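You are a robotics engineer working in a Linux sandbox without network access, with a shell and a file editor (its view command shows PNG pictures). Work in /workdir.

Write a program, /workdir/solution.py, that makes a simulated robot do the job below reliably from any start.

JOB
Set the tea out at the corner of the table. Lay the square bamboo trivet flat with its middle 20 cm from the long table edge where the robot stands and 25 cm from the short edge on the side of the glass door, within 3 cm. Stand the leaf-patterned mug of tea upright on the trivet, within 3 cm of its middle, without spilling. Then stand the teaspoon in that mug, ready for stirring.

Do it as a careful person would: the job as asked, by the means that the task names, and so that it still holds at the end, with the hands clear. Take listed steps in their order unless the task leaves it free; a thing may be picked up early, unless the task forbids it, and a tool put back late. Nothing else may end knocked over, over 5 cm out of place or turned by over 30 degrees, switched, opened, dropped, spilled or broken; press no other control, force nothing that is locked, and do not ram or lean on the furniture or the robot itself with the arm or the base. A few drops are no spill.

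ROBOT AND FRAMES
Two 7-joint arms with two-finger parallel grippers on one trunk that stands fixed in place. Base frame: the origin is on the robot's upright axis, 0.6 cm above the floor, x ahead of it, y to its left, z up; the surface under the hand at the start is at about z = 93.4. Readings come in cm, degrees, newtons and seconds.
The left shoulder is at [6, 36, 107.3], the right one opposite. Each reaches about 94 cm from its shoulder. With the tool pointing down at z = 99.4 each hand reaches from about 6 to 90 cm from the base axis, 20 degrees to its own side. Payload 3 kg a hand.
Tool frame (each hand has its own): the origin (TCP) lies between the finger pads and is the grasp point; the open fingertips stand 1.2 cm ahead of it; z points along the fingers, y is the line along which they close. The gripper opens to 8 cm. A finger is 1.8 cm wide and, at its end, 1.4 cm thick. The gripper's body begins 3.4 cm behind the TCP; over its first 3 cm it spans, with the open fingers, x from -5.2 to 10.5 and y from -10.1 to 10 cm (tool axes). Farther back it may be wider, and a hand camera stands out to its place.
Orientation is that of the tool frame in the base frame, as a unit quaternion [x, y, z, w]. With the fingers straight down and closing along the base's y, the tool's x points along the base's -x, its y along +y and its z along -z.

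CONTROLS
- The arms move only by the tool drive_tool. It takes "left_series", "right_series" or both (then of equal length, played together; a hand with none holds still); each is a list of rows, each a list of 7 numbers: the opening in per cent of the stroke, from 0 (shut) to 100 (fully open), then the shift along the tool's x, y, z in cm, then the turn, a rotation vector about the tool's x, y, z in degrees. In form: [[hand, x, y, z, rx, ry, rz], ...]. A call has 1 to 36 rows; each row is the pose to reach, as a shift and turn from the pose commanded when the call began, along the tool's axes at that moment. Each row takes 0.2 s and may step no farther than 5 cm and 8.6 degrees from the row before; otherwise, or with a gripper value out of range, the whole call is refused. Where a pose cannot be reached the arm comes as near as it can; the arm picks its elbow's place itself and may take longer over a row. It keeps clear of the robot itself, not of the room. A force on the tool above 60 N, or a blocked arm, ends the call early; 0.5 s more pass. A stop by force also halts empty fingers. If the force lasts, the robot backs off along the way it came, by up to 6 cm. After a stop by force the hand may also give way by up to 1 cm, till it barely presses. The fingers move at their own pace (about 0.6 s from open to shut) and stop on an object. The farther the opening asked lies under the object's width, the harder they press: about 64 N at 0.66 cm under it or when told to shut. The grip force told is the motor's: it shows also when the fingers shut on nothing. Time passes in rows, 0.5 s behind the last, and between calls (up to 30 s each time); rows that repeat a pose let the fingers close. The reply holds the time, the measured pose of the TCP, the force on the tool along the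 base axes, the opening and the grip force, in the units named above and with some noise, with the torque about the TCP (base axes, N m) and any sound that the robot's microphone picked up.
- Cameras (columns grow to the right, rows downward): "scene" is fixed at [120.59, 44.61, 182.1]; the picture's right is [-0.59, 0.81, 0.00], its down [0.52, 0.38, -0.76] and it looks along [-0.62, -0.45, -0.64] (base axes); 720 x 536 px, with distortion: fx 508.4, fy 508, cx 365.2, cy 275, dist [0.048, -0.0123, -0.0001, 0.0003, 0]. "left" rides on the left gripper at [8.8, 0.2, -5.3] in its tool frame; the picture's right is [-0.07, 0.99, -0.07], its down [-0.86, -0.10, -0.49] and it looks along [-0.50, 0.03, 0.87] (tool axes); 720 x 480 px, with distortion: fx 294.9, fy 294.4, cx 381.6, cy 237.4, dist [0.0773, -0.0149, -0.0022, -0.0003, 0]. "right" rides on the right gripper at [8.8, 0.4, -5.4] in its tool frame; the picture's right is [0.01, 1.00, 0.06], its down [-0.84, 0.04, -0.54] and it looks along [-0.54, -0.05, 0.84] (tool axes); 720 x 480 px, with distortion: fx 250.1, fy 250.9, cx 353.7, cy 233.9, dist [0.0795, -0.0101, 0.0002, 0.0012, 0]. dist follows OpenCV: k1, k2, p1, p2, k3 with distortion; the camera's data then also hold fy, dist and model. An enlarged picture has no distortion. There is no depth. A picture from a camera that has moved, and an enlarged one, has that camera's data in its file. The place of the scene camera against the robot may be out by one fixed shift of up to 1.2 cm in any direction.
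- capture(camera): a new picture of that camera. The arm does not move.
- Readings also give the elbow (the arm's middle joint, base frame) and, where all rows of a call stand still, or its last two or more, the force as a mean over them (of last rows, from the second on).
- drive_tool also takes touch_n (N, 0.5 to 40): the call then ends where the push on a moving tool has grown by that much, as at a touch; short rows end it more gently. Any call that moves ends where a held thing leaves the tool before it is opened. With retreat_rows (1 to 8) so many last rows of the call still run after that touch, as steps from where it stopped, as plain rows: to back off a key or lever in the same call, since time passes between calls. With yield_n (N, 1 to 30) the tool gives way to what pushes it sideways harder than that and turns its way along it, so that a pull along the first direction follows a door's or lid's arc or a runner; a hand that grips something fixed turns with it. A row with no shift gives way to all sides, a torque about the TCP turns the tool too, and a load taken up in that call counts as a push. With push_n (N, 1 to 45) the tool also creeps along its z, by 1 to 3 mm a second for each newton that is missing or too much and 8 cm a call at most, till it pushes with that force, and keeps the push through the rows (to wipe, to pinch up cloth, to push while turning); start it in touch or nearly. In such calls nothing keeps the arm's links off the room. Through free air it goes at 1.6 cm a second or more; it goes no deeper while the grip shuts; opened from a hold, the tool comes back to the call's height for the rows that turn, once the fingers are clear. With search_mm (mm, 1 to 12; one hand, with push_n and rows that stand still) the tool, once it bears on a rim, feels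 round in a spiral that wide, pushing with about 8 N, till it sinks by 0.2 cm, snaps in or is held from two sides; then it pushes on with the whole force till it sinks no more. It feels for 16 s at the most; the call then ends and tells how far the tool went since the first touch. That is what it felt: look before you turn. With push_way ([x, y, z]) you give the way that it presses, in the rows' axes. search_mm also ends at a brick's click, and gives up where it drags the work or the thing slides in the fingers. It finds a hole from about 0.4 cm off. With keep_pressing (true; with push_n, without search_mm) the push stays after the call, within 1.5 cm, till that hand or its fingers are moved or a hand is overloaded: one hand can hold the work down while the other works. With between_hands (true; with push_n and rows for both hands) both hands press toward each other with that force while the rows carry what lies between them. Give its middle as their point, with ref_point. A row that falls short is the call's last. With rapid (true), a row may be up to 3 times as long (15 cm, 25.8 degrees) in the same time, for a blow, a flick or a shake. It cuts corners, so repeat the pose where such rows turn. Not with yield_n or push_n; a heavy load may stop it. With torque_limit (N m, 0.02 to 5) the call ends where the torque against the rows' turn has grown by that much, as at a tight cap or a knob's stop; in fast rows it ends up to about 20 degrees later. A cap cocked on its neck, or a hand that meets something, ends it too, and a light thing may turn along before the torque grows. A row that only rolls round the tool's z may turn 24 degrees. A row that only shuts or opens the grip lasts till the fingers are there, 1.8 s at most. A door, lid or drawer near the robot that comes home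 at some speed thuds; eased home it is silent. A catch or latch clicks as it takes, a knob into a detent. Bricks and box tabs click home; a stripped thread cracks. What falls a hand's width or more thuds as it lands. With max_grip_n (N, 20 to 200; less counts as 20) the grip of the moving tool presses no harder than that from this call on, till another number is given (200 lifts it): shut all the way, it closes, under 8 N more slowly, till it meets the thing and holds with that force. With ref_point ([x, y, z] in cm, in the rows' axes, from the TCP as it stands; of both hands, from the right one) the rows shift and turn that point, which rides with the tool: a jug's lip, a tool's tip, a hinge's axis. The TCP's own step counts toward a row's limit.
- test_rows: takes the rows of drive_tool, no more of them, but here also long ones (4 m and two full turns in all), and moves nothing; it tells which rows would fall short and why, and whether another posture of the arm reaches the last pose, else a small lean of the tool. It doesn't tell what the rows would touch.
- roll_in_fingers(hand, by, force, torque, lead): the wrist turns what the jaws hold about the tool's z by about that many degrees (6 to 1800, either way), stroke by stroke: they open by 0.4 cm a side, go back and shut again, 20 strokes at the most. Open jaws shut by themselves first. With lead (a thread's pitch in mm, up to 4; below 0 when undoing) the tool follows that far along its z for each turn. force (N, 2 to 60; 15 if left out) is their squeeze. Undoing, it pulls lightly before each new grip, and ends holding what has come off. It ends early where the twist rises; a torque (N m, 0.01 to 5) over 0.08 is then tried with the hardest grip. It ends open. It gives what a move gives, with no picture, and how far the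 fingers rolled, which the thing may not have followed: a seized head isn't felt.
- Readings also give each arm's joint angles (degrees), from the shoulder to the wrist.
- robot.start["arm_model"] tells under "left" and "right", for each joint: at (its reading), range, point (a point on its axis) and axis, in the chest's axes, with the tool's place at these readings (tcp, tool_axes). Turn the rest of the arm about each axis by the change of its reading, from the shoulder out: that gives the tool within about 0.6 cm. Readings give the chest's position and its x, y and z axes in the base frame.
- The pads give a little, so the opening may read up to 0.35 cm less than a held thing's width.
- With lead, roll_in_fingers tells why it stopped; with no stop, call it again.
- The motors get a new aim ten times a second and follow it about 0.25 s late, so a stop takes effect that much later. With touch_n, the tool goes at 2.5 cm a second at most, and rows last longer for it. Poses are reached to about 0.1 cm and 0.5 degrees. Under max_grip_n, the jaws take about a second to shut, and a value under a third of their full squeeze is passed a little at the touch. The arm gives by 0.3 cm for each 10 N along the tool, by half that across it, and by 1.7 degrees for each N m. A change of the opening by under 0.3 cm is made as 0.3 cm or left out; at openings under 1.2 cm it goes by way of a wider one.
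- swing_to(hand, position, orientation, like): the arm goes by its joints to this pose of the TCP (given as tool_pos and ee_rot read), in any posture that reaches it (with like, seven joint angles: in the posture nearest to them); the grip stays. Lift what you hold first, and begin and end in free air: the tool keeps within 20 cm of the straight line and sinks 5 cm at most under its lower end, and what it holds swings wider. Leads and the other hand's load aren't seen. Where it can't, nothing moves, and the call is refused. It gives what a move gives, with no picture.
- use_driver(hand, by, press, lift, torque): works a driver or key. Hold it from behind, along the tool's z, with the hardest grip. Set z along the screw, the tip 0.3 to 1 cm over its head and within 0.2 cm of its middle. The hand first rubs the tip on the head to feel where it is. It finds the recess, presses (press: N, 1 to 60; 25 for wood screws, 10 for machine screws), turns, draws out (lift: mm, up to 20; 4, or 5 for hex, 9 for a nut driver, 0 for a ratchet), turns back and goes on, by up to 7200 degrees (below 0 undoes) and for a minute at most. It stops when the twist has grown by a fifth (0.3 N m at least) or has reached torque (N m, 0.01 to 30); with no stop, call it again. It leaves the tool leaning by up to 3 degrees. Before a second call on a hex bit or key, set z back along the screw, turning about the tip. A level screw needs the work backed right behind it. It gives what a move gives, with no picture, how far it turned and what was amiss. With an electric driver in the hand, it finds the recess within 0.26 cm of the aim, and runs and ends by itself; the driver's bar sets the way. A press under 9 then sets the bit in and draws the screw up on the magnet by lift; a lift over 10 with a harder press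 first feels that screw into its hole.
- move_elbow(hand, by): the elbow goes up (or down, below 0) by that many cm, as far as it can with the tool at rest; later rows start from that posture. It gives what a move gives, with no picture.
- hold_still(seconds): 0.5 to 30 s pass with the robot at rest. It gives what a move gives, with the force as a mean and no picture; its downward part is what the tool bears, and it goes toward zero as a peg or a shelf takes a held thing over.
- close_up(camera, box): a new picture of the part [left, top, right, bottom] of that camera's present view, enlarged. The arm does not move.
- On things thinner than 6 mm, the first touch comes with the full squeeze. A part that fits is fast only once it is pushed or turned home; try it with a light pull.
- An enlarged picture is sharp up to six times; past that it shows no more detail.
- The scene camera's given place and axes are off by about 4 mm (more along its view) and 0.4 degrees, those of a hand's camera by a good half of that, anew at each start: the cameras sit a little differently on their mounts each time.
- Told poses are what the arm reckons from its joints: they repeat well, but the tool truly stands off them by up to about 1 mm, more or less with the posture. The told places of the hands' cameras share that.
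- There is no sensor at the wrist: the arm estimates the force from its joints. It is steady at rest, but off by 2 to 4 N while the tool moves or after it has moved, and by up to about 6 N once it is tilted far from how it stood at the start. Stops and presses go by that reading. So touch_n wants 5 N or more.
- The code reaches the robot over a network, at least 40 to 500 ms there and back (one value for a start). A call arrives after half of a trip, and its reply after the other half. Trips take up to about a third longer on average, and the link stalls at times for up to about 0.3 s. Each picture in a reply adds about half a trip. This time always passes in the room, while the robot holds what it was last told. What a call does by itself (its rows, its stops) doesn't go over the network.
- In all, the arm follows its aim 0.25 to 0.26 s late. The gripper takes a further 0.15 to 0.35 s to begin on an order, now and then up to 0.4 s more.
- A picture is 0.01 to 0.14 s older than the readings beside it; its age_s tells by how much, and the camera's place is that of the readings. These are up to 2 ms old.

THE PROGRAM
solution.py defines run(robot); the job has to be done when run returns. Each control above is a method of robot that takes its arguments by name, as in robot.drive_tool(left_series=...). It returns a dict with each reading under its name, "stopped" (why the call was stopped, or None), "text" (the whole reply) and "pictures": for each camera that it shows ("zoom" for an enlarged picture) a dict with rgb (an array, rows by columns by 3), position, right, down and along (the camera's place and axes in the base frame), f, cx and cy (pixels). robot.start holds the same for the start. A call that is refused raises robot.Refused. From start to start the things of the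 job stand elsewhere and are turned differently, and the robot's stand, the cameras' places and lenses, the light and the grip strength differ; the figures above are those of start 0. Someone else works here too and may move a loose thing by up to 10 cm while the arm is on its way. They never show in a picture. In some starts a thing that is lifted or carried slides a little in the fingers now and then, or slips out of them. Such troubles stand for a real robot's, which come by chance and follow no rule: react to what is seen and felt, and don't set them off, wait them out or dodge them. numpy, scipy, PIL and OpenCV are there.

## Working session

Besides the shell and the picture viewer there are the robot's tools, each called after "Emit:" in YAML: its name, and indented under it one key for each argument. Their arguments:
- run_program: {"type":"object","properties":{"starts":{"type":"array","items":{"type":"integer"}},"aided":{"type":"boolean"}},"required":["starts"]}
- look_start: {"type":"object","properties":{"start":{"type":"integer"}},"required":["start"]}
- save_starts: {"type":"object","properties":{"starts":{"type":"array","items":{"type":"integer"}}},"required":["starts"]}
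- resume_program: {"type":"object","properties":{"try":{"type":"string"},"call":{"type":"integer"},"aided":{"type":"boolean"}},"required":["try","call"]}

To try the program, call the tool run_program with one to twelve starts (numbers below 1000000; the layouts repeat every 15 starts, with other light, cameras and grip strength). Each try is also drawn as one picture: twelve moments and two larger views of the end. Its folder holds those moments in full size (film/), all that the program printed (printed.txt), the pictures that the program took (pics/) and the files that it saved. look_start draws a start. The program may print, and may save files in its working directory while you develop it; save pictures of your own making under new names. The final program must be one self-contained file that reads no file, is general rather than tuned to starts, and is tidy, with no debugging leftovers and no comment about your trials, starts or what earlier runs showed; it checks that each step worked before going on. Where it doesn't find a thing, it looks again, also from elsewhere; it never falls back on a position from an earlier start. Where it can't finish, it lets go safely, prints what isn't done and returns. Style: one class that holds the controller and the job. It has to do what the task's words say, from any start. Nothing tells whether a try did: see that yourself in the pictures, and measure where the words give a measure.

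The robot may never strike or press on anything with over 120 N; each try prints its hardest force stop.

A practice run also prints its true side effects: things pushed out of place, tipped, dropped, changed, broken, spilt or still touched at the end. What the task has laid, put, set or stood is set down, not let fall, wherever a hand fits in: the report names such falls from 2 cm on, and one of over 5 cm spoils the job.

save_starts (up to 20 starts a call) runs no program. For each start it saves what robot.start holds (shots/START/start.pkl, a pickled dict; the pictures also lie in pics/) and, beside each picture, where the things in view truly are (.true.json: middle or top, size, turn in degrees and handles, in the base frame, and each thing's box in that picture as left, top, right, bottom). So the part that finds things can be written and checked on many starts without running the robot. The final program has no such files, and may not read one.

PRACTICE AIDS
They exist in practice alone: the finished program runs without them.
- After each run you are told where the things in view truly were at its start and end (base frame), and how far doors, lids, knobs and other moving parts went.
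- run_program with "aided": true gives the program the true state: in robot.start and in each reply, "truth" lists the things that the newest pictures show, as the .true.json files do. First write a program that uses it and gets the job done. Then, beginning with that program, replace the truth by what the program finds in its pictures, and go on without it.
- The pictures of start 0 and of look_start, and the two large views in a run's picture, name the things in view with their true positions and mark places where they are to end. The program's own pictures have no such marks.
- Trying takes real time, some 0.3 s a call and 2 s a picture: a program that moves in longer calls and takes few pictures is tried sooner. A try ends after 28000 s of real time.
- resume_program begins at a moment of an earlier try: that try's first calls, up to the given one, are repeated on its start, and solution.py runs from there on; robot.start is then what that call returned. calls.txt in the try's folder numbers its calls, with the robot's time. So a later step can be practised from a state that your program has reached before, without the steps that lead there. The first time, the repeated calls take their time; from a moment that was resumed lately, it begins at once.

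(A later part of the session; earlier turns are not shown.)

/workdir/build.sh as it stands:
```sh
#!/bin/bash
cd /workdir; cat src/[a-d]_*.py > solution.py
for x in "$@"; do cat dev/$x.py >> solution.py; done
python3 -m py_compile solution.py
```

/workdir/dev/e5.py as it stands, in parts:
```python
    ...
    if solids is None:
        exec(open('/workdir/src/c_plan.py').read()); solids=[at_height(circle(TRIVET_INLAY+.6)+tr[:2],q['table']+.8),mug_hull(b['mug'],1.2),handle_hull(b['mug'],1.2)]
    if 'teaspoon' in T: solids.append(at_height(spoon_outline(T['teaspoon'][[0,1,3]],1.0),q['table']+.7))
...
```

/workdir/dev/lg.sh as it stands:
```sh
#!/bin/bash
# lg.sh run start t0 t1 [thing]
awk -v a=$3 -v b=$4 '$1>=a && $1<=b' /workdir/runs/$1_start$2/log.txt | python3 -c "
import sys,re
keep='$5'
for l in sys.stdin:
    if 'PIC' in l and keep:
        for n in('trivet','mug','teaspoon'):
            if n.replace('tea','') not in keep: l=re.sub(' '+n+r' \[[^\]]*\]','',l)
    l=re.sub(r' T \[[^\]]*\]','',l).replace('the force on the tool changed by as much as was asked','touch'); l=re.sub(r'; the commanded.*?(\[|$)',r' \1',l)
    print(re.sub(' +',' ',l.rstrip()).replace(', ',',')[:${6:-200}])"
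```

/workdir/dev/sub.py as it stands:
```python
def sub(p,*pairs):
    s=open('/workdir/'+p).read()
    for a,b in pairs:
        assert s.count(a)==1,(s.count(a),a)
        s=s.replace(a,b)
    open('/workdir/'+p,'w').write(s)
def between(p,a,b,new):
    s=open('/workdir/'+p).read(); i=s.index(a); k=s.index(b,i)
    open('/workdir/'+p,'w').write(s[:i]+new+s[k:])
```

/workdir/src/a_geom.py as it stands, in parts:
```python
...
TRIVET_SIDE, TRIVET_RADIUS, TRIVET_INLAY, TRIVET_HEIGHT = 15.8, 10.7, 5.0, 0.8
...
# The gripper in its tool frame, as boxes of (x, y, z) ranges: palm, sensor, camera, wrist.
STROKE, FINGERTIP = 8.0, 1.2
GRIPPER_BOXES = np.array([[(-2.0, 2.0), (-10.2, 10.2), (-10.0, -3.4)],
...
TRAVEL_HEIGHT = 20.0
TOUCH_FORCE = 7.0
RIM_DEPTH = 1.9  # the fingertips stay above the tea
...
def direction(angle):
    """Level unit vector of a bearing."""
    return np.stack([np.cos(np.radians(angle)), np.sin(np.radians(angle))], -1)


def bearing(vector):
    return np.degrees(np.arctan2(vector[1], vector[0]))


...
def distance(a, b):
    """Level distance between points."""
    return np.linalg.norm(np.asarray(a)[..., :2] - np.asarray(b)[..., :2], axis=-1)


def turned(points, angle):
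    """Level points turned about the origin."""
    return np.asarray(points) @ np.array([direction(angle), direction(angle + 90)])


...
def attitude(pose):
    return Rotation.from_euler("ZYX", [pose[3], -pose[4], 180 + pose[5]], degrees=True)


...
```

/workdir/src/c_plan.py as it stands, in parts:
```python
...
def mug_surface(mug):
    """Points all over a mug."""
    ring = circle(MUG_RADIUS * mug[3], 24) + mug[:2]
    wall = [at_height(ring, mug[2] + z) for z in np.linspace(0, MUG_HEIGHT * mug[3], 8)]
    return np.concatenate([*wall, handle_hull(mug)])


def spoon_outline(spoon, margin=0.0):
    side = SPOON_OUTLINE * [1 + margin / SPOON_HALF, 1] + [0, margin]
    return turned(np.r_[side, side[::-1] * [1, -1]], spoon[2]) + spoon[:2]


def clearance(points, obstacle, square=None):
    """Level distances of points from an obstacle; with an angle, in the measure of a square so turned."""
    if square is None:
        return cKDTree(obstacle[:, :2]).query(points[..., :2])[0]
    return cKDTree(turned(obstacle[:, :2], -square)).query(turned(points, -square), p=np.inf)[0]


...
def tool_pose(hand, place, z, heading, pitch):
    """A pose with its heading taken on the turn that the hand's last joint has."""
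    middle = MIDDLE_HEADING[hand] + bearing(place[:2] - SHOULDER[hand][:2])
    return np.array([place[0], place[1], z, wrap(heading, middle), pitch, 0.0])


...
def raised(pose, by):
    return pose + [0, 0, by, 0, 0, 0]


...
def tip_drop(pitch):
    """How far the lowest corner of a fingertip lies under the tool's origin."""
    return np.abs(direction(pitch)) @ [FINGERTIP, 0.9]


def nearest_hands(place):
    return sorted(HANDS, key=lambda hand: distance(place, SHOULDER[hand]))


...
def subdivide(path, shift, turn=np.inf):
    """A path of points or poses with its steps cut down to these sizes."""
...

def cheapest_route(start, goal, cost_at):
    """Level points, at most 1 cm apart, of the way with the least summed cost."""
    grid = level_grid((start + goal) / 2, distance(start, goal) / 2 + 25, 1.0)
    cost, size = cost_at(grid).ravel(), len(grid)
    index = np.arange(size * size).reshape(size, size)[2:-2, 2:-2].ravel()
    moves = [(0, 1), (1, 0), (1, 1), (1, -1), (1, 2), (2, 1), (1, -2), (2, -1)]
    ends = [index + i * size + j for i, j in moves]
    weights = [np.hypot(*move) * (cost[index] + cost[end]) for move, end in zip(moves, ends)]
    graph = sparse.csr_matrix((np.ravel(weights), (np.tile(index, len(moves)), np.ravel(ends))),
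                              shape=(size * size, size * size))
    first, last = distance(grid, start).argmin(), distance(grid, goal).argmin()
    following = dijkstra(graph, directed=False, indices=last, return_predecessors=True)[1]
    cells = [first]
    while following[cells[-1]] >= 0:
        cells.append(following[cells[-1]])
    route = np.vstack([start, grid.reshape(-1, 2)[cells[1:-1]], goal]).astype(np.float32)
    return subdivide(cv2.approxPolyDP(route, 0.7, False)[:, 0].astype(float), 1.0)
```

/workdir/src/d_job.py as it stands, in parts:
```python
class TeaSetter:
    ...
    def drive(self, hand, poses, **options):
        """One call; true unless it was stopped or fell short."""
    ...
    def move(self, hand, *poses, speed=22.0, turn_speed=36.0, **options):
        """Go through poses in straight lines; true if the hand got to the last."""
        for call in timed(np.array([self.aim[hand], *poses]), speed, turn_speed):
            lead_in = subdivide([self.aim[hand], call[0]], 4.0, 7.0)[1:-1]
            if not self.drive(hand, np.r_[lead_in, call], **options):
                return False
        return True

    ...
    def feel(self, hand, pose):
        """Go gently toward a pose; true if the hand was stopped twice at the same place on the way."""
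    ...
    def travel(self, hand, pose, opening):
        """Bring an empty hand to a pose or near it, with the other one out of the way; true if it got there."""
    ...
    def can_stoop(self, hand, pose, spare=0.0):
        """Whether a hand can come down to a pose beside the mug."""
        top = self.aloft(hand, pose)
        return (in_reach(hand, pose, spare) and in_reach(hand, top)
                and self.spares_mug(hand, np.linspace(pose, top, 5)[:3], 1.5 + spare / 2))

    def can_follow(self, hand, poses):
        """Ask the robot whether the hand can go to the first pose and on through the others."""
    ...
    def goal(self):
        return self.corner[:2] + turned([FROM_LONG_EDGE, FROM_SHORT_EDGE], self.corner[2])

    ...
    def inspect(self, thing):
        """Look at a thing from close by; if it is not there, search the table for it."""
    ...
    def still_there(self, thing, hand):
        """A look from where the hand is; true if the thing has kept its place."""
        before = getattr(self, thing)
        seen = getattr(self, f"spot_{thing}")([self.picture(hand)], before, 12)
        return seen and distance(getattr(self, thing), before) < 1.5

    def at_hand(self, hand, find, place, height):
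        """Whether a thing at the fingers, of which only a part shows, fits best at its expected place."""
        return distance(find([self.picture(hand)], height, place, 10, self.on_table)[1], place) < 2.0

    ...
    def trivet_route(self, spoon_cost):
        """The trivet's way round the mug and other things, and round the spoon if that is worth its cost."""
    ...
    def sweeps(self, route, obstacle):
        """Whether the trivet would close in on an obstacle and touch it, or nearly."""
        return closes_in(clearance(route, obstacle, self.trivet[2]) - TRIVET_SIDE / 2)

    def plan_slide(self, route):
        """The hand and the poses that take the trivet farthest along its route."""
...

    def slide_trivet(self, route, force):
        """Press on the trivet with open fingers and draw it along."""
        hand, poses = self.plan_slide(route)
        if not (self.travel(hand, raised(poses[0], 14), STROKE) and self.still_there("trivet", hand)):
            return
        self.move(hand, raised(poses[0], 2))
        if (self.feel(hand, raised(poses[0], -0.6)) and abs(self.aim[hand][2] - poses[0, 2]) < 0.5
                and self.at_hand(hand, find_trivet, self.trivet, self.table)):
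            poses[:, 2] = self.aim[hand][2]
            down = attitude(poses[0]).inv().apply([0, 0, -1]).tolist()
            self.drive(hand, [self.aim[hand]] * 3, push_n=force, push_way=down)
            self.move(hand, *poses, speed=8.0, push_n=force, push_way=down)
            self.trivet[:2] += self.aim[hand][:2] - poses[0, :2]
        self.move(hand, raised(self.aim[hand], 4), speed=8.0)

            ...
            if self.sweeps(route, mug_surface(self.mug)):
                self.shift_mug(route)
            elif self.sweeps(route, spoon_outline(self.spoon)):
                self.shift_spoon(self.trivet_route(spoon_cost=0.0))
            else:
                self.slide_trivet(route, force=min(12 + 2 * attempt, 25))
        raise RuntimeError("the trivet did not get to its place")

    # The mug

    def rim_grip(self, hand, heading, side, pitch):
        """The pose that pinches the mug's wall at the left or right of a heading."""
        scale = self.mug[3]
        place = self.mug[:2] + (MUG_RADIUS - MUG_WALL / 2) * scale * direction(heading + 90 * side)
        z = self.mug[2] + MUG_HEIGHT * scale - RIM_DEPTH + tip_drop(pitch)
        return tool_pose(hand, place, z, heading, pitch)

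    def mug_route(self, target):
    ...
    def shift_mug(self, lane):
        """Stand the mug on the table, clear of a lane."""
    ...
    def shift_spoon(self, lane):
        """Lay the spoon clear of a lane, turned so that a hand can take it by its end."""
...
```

```bash
cd /workdir && cp /tmp/d6.py src/d_job.py && cd dev && python3 - <<'E'
from sub import *
between('src/d_job.py','    def slide_trivet(self, route, force):','    # The mug\n','''    def slide_trivet(self, route):
        """Press on the trivet with open fingers and draw it along while it follows; true if they got onto it."""
        hand, poses = self.plan_slide(route)
        if not (self.travel(hand, raised(poses[0], 14), STROKE) and self.still_there("trivet", hand)):
            return False
        self.move(hand, raised(poses[0], 2))
        on_it = (self.feel(hand, raised(poses[0], -0.6)) and abs(self.aim[hand][2] - poses[0, 2]) < 0.5
                 and self.at_hand(hand, find_trivet, self.trivet, self.table))
        if on_it:
            poses[:, 2] = self.aim[hand][2]
            press = {"push_n": SLIDE_FORCE, "push_way": attitude(poses[0]).inv().apply([0, 0, -1]).tolist()}
            for leg in np.array_split(poses, len(poses) // 18 + 1):
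                begin = self.aim[hand]
                arrived = self.drive(hand, [begin] * 3, **press) and self.move(hand, *leg, speed=8.0, **press)
                self.trivet[:2] += (self.aim[hand] - begin)[:2]
                if not (arrived and self.at_hand(hand, find_trivet, self.trivet, self.table)):
                    break
        self.move(hand, raised(self.aim[hand], 4), speed=8.0)
        return on_it

    def plan_push(self, target):
        """A hand and the poses between which its fingertips push a side or corner of the trivet, or None."""
        eighths = round((bearing(target - self.trivet[:2]) - self.trivet[2]) / 45)
        facing = self.trivet[2] + 45 * eighths
        contact = TRIVET_SIDE / np.sqrt(2) - STROKE / 2 if eighths % 2 else TRIVET_SIDE / 2
        ends = np.array([self.trivet[:2] - 1.5 * direction(facing), self.trivet[:2], target])
        ends -= (contact + FINGER_WIDTH / 2) * direction(facing)
        fingers = ends[0] + turned([(0, STROKE / 2 + 0.7), (0, -STROKE / 2 - 0.7)], facing)
        if clearance(fingers, np.r_[self.clutter, spoon_outline(self.spoon, 1.0)]).min() < 2.0:
            return None
        for pitch, hand, heading in product((0, 15, -15), nearest_hands(ends[0]), (facing, facing + 180)):
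            first = tool_pose(hand, ends[0], self.table + 0.2 + tip_drop(pitch), heading, pitch)
            poses = [np.r_[place, first[2:]] for place in ends]
            if all(self.can_stoop(hand, pose, 1.0) for pose in subdivide(poses, 2.0)) and self.can_follow(hand, poses):
                return hand, poses
        return None

    def push_trivet(self, route):
        """Push the trivet from behind along the first straight part of its route; true if a hand got behind it."""
        target = straight_on(route[:20])
        plan = self.plan_push(target)
        if plan is None:
            return False
        hand, (behind, touching, end) = plan
        ready = self.travel(hand, raised(behind, 2.5), STROKE) and not self.feel(hand, behind)
        if ready:
            self.move(hand, touching, end, speed=5.0)
            self.trivet[:2] += (self.aim[hand] - touching)[:2]
            self.move(hand, self.aim[hand] + (behind - touching) / 2, speed=5.0)
        self.move(hand, raised(self.aim[hand], 4), speed=8.0)
        return ready

    def lay_trivet(self):
        """Draw the trivet to its place; what is left of the way, as when the fingers slip on it, it is pushed."""
        drawn = False
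        for _ in range(24):
            self.inspect("trivet")
            if distance(self.trivet, self.goal()) < 1.1:
                return
            route = self.trivet_route(spoon_cost=1.0)
            if self.sweeps(route, mug_surface(self.mug)):
                self.shift_mug(route)
            elif self.sweeps(route, spoon_outline(self.spoon)):
                self.shift_spoon(self.trivet_route(spoon_cost=0.0))
            elif not (drawn and self.push_trivet(route)):
                drawn |= self.slide_trivet(route)
        raise RuntimeError("the trivet did not get to its place")

''')
sub('src/a_geom.py',('STROKE, FINGERTIP = 8.0, 1.2','STROKE, FINGERTIP, FINGER_WIDTH = 8.0, 1.2, 1.8'),('TOUCH_FORCE = 7.0','TOUCH_FORCE, SLIDE_FORCE = 7.0, 14.0'))
sub('src/c_plan.py',('[FINGERTIP, 0.9]','[FINGERTIP, FINGER_WIDTH / 2]'),('''def cheapest_route(''','''def straight_on(route):
    """The farthest point of a route that can be gone to in a straight line without leaving the route."""
    return next(route[end] for end in reversed(range(len(route)))
                if clearance(route[:end + 1], np.linspace(route[0], route[end])).max() < 0.8)


def cheapest_route('''))
E
cd .. && ./build.sh logwrap onlytrivet && sed -i 's/        drawn = False/        drawn = True/' solution.py
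```

```text
(no output)
```

Emit:
run_program:
  starts: [203,204,206,208,209,211]
  aided: true

```text
start 203: the program ran to its end; ended at 118 s after 61 calls; force stops 0; side effects: none; picture: runs/028_start203/film.png
truly, at the start (base frame, cm): bamboo trivet middle [25.7, 25.4, 94.6], turned 6.0 degrees; table's near right corner top [36.9, -21.5, 94.2], turned -85.0 degrees; leaf-patterned mug middle [73.7, 0.8, 99.2], turned -103.0 degrees; bamboo trivet top [25.7, 25.4, 94.9], turned 8.0 degrees; teaspoon middle [26.9, 6.8, 94.9], turned -57.0 degrees; leaf mug top [73.3, -0.8, 94.8], turned -103.0 degrees; paper napkin middle [67.8, 22.6, 94.3], its own corners [[56.5, 29.3, 94.4], [56.0, 16.8, 94.3], [79.2, 15.9, 94.2], [79.6, 28.4, 94.2]], 100% lying open
truly, at the end (base frame, cm): bamboo trivet middle [43.2, -25.6, 94.6], turned 6.0 degrees; table's near right corner top [36.9, -21.5, 94.2], turned -85.0 degrees; leaf-patterned mug middle [73.7, 0.8, 99.2], turned -103.0 degrees; bamboo trivet top [43.2, -25.6, 94.9], turned 8.0 degrees; teaspoon middle [44.7, 35.3, 94.9], turned -165.0 degrees; leaf mug top [73.3, -0.8, 94.8], turned -103.0 degrees
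truly, parts that move: near cable flap turns from 0 (shut) to 100 (open) degrees: -0 at the start, -0 to -0 on the way, -0 at the end

start 204: the program ran to its end; ended at 119 s after 60 calls; force stops 0; side effects: none; picture: runs/028_start204/film.png
truly, at the start (base frame, cm): bamboo trivet middle [39.8, 32.7, 94.5], turned 42.0 degrees; leaf-patterned mug middle [87.7, -34.9, 99.1], turned -103.0 degrees; bamboo trivet top [39.8, 32.7, 94.8], turned 44.0 degrees; teaspoon middle [38.2, 3.5, 94.8], turned -78.0 degrees; paper napkin middle [74.1, 15.1, 94.1], its own corners [[63.9, 23.4, 94.2], [61.5, 11.2, 94.1], [84.3, 6.7, 94.1], [86.7, 19.0, 94.1]], 100% lying open
truly, at the end (base frame, cm): bamboo trivet middle [42.4, -28.4, 94.5], turned 42.0 degrees; table's near right corner top [36.8, -23.7, 94.1], turned -94.0 degrees; leaf-patterned mug middle [87.7, -34.9, 99.1], turned -103.0 degrees; bamboo trivet top [42.4, -28.4, 94.8], turned 44.0 degrees; teaspoon middle [70.1, -14.8, 94.8], turned -78.0 degrees; leaf mug top [87.4, -36.6, 94.7], turned -103.0 degrees

start 206: the program ran to its end; ended at 199 s after 93 calls; force stops 0; side effects: none; picture: runs/028_start206/film.png
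truly, at the start (base frame, cm): bamboo trivet middle [33.1, 13.5, 94.1], turned -85.0 degrees; table's near right corner top [40.1, -20.2, 93.7], turned -84.0 degrees; leaf-patterned mug middle [58.5, -17.4, 98.7], turned -102.0 degrees; bamboo trivet top [33.1, 13.5, 94.4], turned -83.0 degrees; teaspoon middle [63.9, -3.5, 94.4], turned -145.0 degrees; leaf mug top [58.2, -19.0, 94.3], turned -102.0 degrees; paper napkin middle [70.3, 24.3, 93.8], its own corners [[58.9, 30.8, 93.9], [58.6, 18.4, 93.8], [81.8, 17.8, 93.7], [82.1, 30.3, 93.7]], 100% lying open
truly, at the end (base frame, cm): bamboo trivet middle [46.6, -24.5, 94.1], turned -85.0 degrees; table's near right corner top [40.1, -20.2, 93.7], turned -84.0 degrees; leaf-patterned mug middle [68.5, -17.6, 98.7], turned -102.0 degrees; bamboo trivet top [46.6, -24.5, 94.4], turned -83.0 degrees; teaspoon middle [63.9, -3.5, 94.4], turned -145.0 degrees

start 208: the program ran to its end; ended at 127 s after 50 calls; force stops 0; side effects: none; picture: runs/028_start208/film.png
truly, at the start (base frame, cm): bamboo trivet middle [39.8, 24.3, 94.1], turned 152.0 degrees; table's near right corner top [41.8, -23.0, 93.7], turned -93.0 degrees; leaf-patterned mug middle [64.7, -26.4, 98.7], turned -93.0 degrees; bamboo trivet top [39.8, 24.3, 94.4], turned 154.0 degrees; teaspoon middle [78.2, -15.8, 94.4], turned -150.0 degrees; paper napkin middle [78.6, 16.3, 93.7], its own corners [[68.3, 24.5, 93.8], [66.1, 12.2, 93.7], [88.9, 8.1, 93.7], [91.1, 20.4, 93.7]], 100% lying open
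truly, at the end (base frame, cm): bamboo trivet middle [47.0, -27.9, 94.1], turned 164.0 degrees; table's near right corner top [41.8, -23.0, 93.7], turned -93.0 degrees; leaf-patterned mug middle [64.7, -26.4, 98.7], turned -93.0 degrees; bamboo trivet top [47.0, -27.9, 94.4], turned 166.0 degrees; teaspoon middle [78.2, -15.8, 94.4], turned -150.0 degrees; leaf mug top [64.6, -28.1, 94.3], turned -93.0 degrees

start 209: the program ran to its end; ended at 175 s after 78 calls; force stops 0; side effects: none; picture: runs/028_start209/film.png
truly, at the start (base frame, cm): bamboo trivet middle [52.8, 39.5, 94.3], turned 115.0 degrees; table's near right corner top [36.4, -20.7, 93.9], turned -96.0 degrees; leaf-patterned mug middle [71.3, -37.7, 98.9], turned -81.0 degrees; bamboo trivet top [52.8, 39.5, 94.7], turned 117.0 degrees; teaspoon middle [60.6, -8.9, 94.6], turned -4.0 degrees; leaf mug top [71.5, -39.4, 94.5], turned -81.0 degrees; paper napkin middle [75.1, 16.7, 94.0], its own corners [[65.2, 25.4, 94.1], [62.4, 13.3, 94.0], [85.0, 8.0, 94.0], [87.8, 20.2, 94.0]], 100% lying open
truly, at the end (base frame, cm): bamboo trivet middle [41.9, -26.3, 94.3], turned 118.0 degrees; table's near right corner top [36.4, -20.7, 93.9], turned -96.0 degrees; leaf-patterned mug middle [71.3, -37.7, 98.9], turned -81.0 degrees; bamboo trivet top [41.9, -26.3, 94.7], turned 120.0 degrees; teaspoon middle [60.6, -8.9, 94.6], turned -4.0 degrees; leaf mug top [71.5, -39.4, 94.5], turned -81.0 degrees
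truly, parts that move: near cable flap turns from 0 (shut) to 100 (open) degrees: -0 at the start, -0 to -0 on the way, -0 at the end

start 211: the program ran to its end; ended at 194 s after 103 calls; force stops 1, the hardest at 60 N; side effects: none; picture: runs/028_start211/film.png
truly, at the start (base frame, cm): bamboo trivet middle [54.9, 15.9, 94.9], turned 36.0 degrees; table's near right corner top [36.4, -2.1, 94.5], turned -93.0 degrees; leaf-patterned mug middle [76.3, -18.0, 99.5], turned -80.0 degrees; bamboo trivet top [54.9, 15.9, 95.2], turned 38.0 degrees; teaspoon middle [76.2, 4.3, 95.2], turned -147.0 degrees; leaf mug top [76.6, -19.6, 95.1], turned -80.0 degrees; paper napkin middle [72.7, 37.6, 94.5], its own corners [[62.3, 45.7, 94.6], [60.3, 33.4, 94.5], [83.1, 29.5, 94.5], [85.2, 41.9, 94.5]], 100% lying open
truly, at the end (base frame, cm): bamboo trivet middle [42.3, -7.1, 94.9], turned 38.0 degrees; table's near right corner top [36.4, -2.1, 94.5], turned -93.0 degrees; leaf-patterned mug middle [76.3, -18.0, 99.5], turned -80.0 degrees; bamboo trivet top [42.3, -7.1, 95.2], turned 40.0 degrees; teaspoon middle [50.0, 38.3, 95.2], turned -114.0 degrees
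```

```bash
cd /workdir && cat > dev/push.py <<'E'
import re,glob,sys,numpy as np
for d in sorted(glob.glob('/workdir/runs/%s_start*'%sys.argv[1])):
    out=[]; tgt=None
    for l in open(d+'/log.txt'):
        m=re.search(r'PIC.*trivet \[([^\]]*)\]',l)
        if m:
            t=np.array(eval(m[1]))
            if tgt is not None: out.append('%.0fcm err%.1f rot%d%s'%(np.linalg.norm(tgt-tr[:2]),np.linalg.norm(t[:2]-tgt),t[3]-tr[3],k))
            tgt=None; tr=t
        m=re.search(r'plan_push \(\[([^\]]*)\]\) -> (.*)',l)
        if m:
            if m[2].startswith('None'): out.append('noplan')
            else:
                tgt=np.array(m[1].split(),float); w=tgt-tr[:2]; k=' a%d'%((np.degrees(np.arctan2(w[1],w[0]))-tr[3]-2+45)%90-45)
        if ' slide_trivet ' in l: out.append('slide')
    if out!=['slide']: print(d.split('start')[-1],'; '.join(out))
E
python3 dev/push.py 028; python3 dev/ev.py 028 | sed 's/the held thing left the tool/LEFT/g'
```

```text
203 noplan; slide
204 noplan; slide
206 15cm err3.0 rot0 a15; 9cm err2.2 rot0 a16; 16cm err3.4 rot0 a16; noplan; slide; 1cm err0.1 rot-1 a-8
208 17cm err0.1 rot2 a29; 19cm err0.1 rot5 a25; 10cm err0.3 rot5 a24; 7cm err0.1 rot0 a-40
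209 19cm err0.1 rot3 a35; 7cm err0.0 rot1 a39; 18cm err0.2 rot-1 a-38; 6cm err0.1 rot1 a42; 5cm err0.2 rot0 a-36; noplan; slide
211 11cm err0.7 rot-1 a0; 6cm err1.6 rot0 a3; 3cm err0.3 rot0 a-4; 15cm err0.1 rot0 a0; 5cm err0.7 rot0 a-12; 8cm err0.2 rot3 a23
203 [66.6 : LEFT; ] shift_spoon slide_trivet
204 shift_spoon slide_trivet
206 carry_mug shift_mug slide_trivet
208 
209 slide_trivet
211 [59.9  LEFT; t] shift_spoon shift_spoon [123.0  the force on the tool passed it]
```

```bash
cd /workdir; ls; ls dev; wc -l src/*.py; cat build.sh; dev/lg.sh 028 211 110 130 trivet
```

```text
__pycache__
build.sh
data
dev
dump.py
mos.py
pics
runs
shots
solution.py
src
start0
base.py
collect.py
dropper.py
dropper0.py
ds.py
e1.py
e2.py
e3.py
e4.py
e5.py
ev.py
final_025.py
fric.py
inhand.py
layouts.pkl
lg.sh
logwrap.py
m1.py
meas.py
onlytrivet.py
pinch.py
plansim.py
push.py
slips.py
sub.py
v1.py
v2.py
v3.py
v4.py
v5.py
v6.py
v7.py
x_carry.py
x_drop.py
x_pinch.py
x_stop.py
  166 src/a_geom.py
  349 src/b_vision.py
  153 src/c_plan.py
  684 src/d_job.py
 1352 total
#!/bin/bash
cd /workdir; cat src/[a-d]_*.py > solution.py
for x in "$@"; do cat dev/$x.py >> solution.py; done
python3 -m py_compile solution.py
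 112.5 #57 drive l [56.56,14.78,95.98] F [2.2,0.6,2.1] gap 8.0 0.0
 113.7 #58 drive l [56.57,14.82,99.95] F [-0.3,0.6,-1.3] gap 8.0 0.0
 115.2 #59 drive l [60.2,7.94,120.08] F [-0.3,1.0,0.9] gap 8.0 0.0
 117.8 #60 PIC14 left close_views trivet [61.5,6.5,94.9,35.0,0.0,94.5,95.3]
 117.8 find_trivet -> (0.94,[61.46 6.37 35. ])
 117.8 plan_push ([65.12 2.31]) -> (left,([ 55.56 14.8 95.92 125. 0. 0. ],[ 56.42 13.57 95.92 125. 0. 0. ],[ 60.08 9.52 95.92 125. 0. 0. ]))
 117.8 #62 drive l [55.55,14.75,98.44] F [-0.4,0.0,1.2] gap 8.0 0.1
 120.6 #63 drive l [55.54,14.8,95.92] F [0.8,0.1,2.2] gap 8.0 0.0 ['touch_n']
 123.0 feel (left,[ 55.56 14.8 95.92 125. 0. 0. ]) -> False
 123.0 #64 drive l [58.87,10.72,96.03] F [-1.2,0.4,1.4] gap 8.0 0.0 STOP stopped in row 8 (left hand): the force on the tool passed its limit at 60 N (the readings are from after the ['stops so far: 1
 125.1 #65 drive l [58.45,11.39,95.95] F [1.2,-1.1,0.5] gap 8.0 0.0 ['stops so far: 1,the hardest at 60 N']
 126.2 #66 drive l [58.43,11.4,100.02] F [-0.8,1.0,-0.8] gap 8.0 0.1 ['stops so far: 1,the hardest at 60 N']
 127.8 #67 drive l [62.16,4.54,120.02] F [-0.4,-0.2,0.4] gap 8.0 0.0 ['stops so far: 1,the hardest at 60 N']
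```

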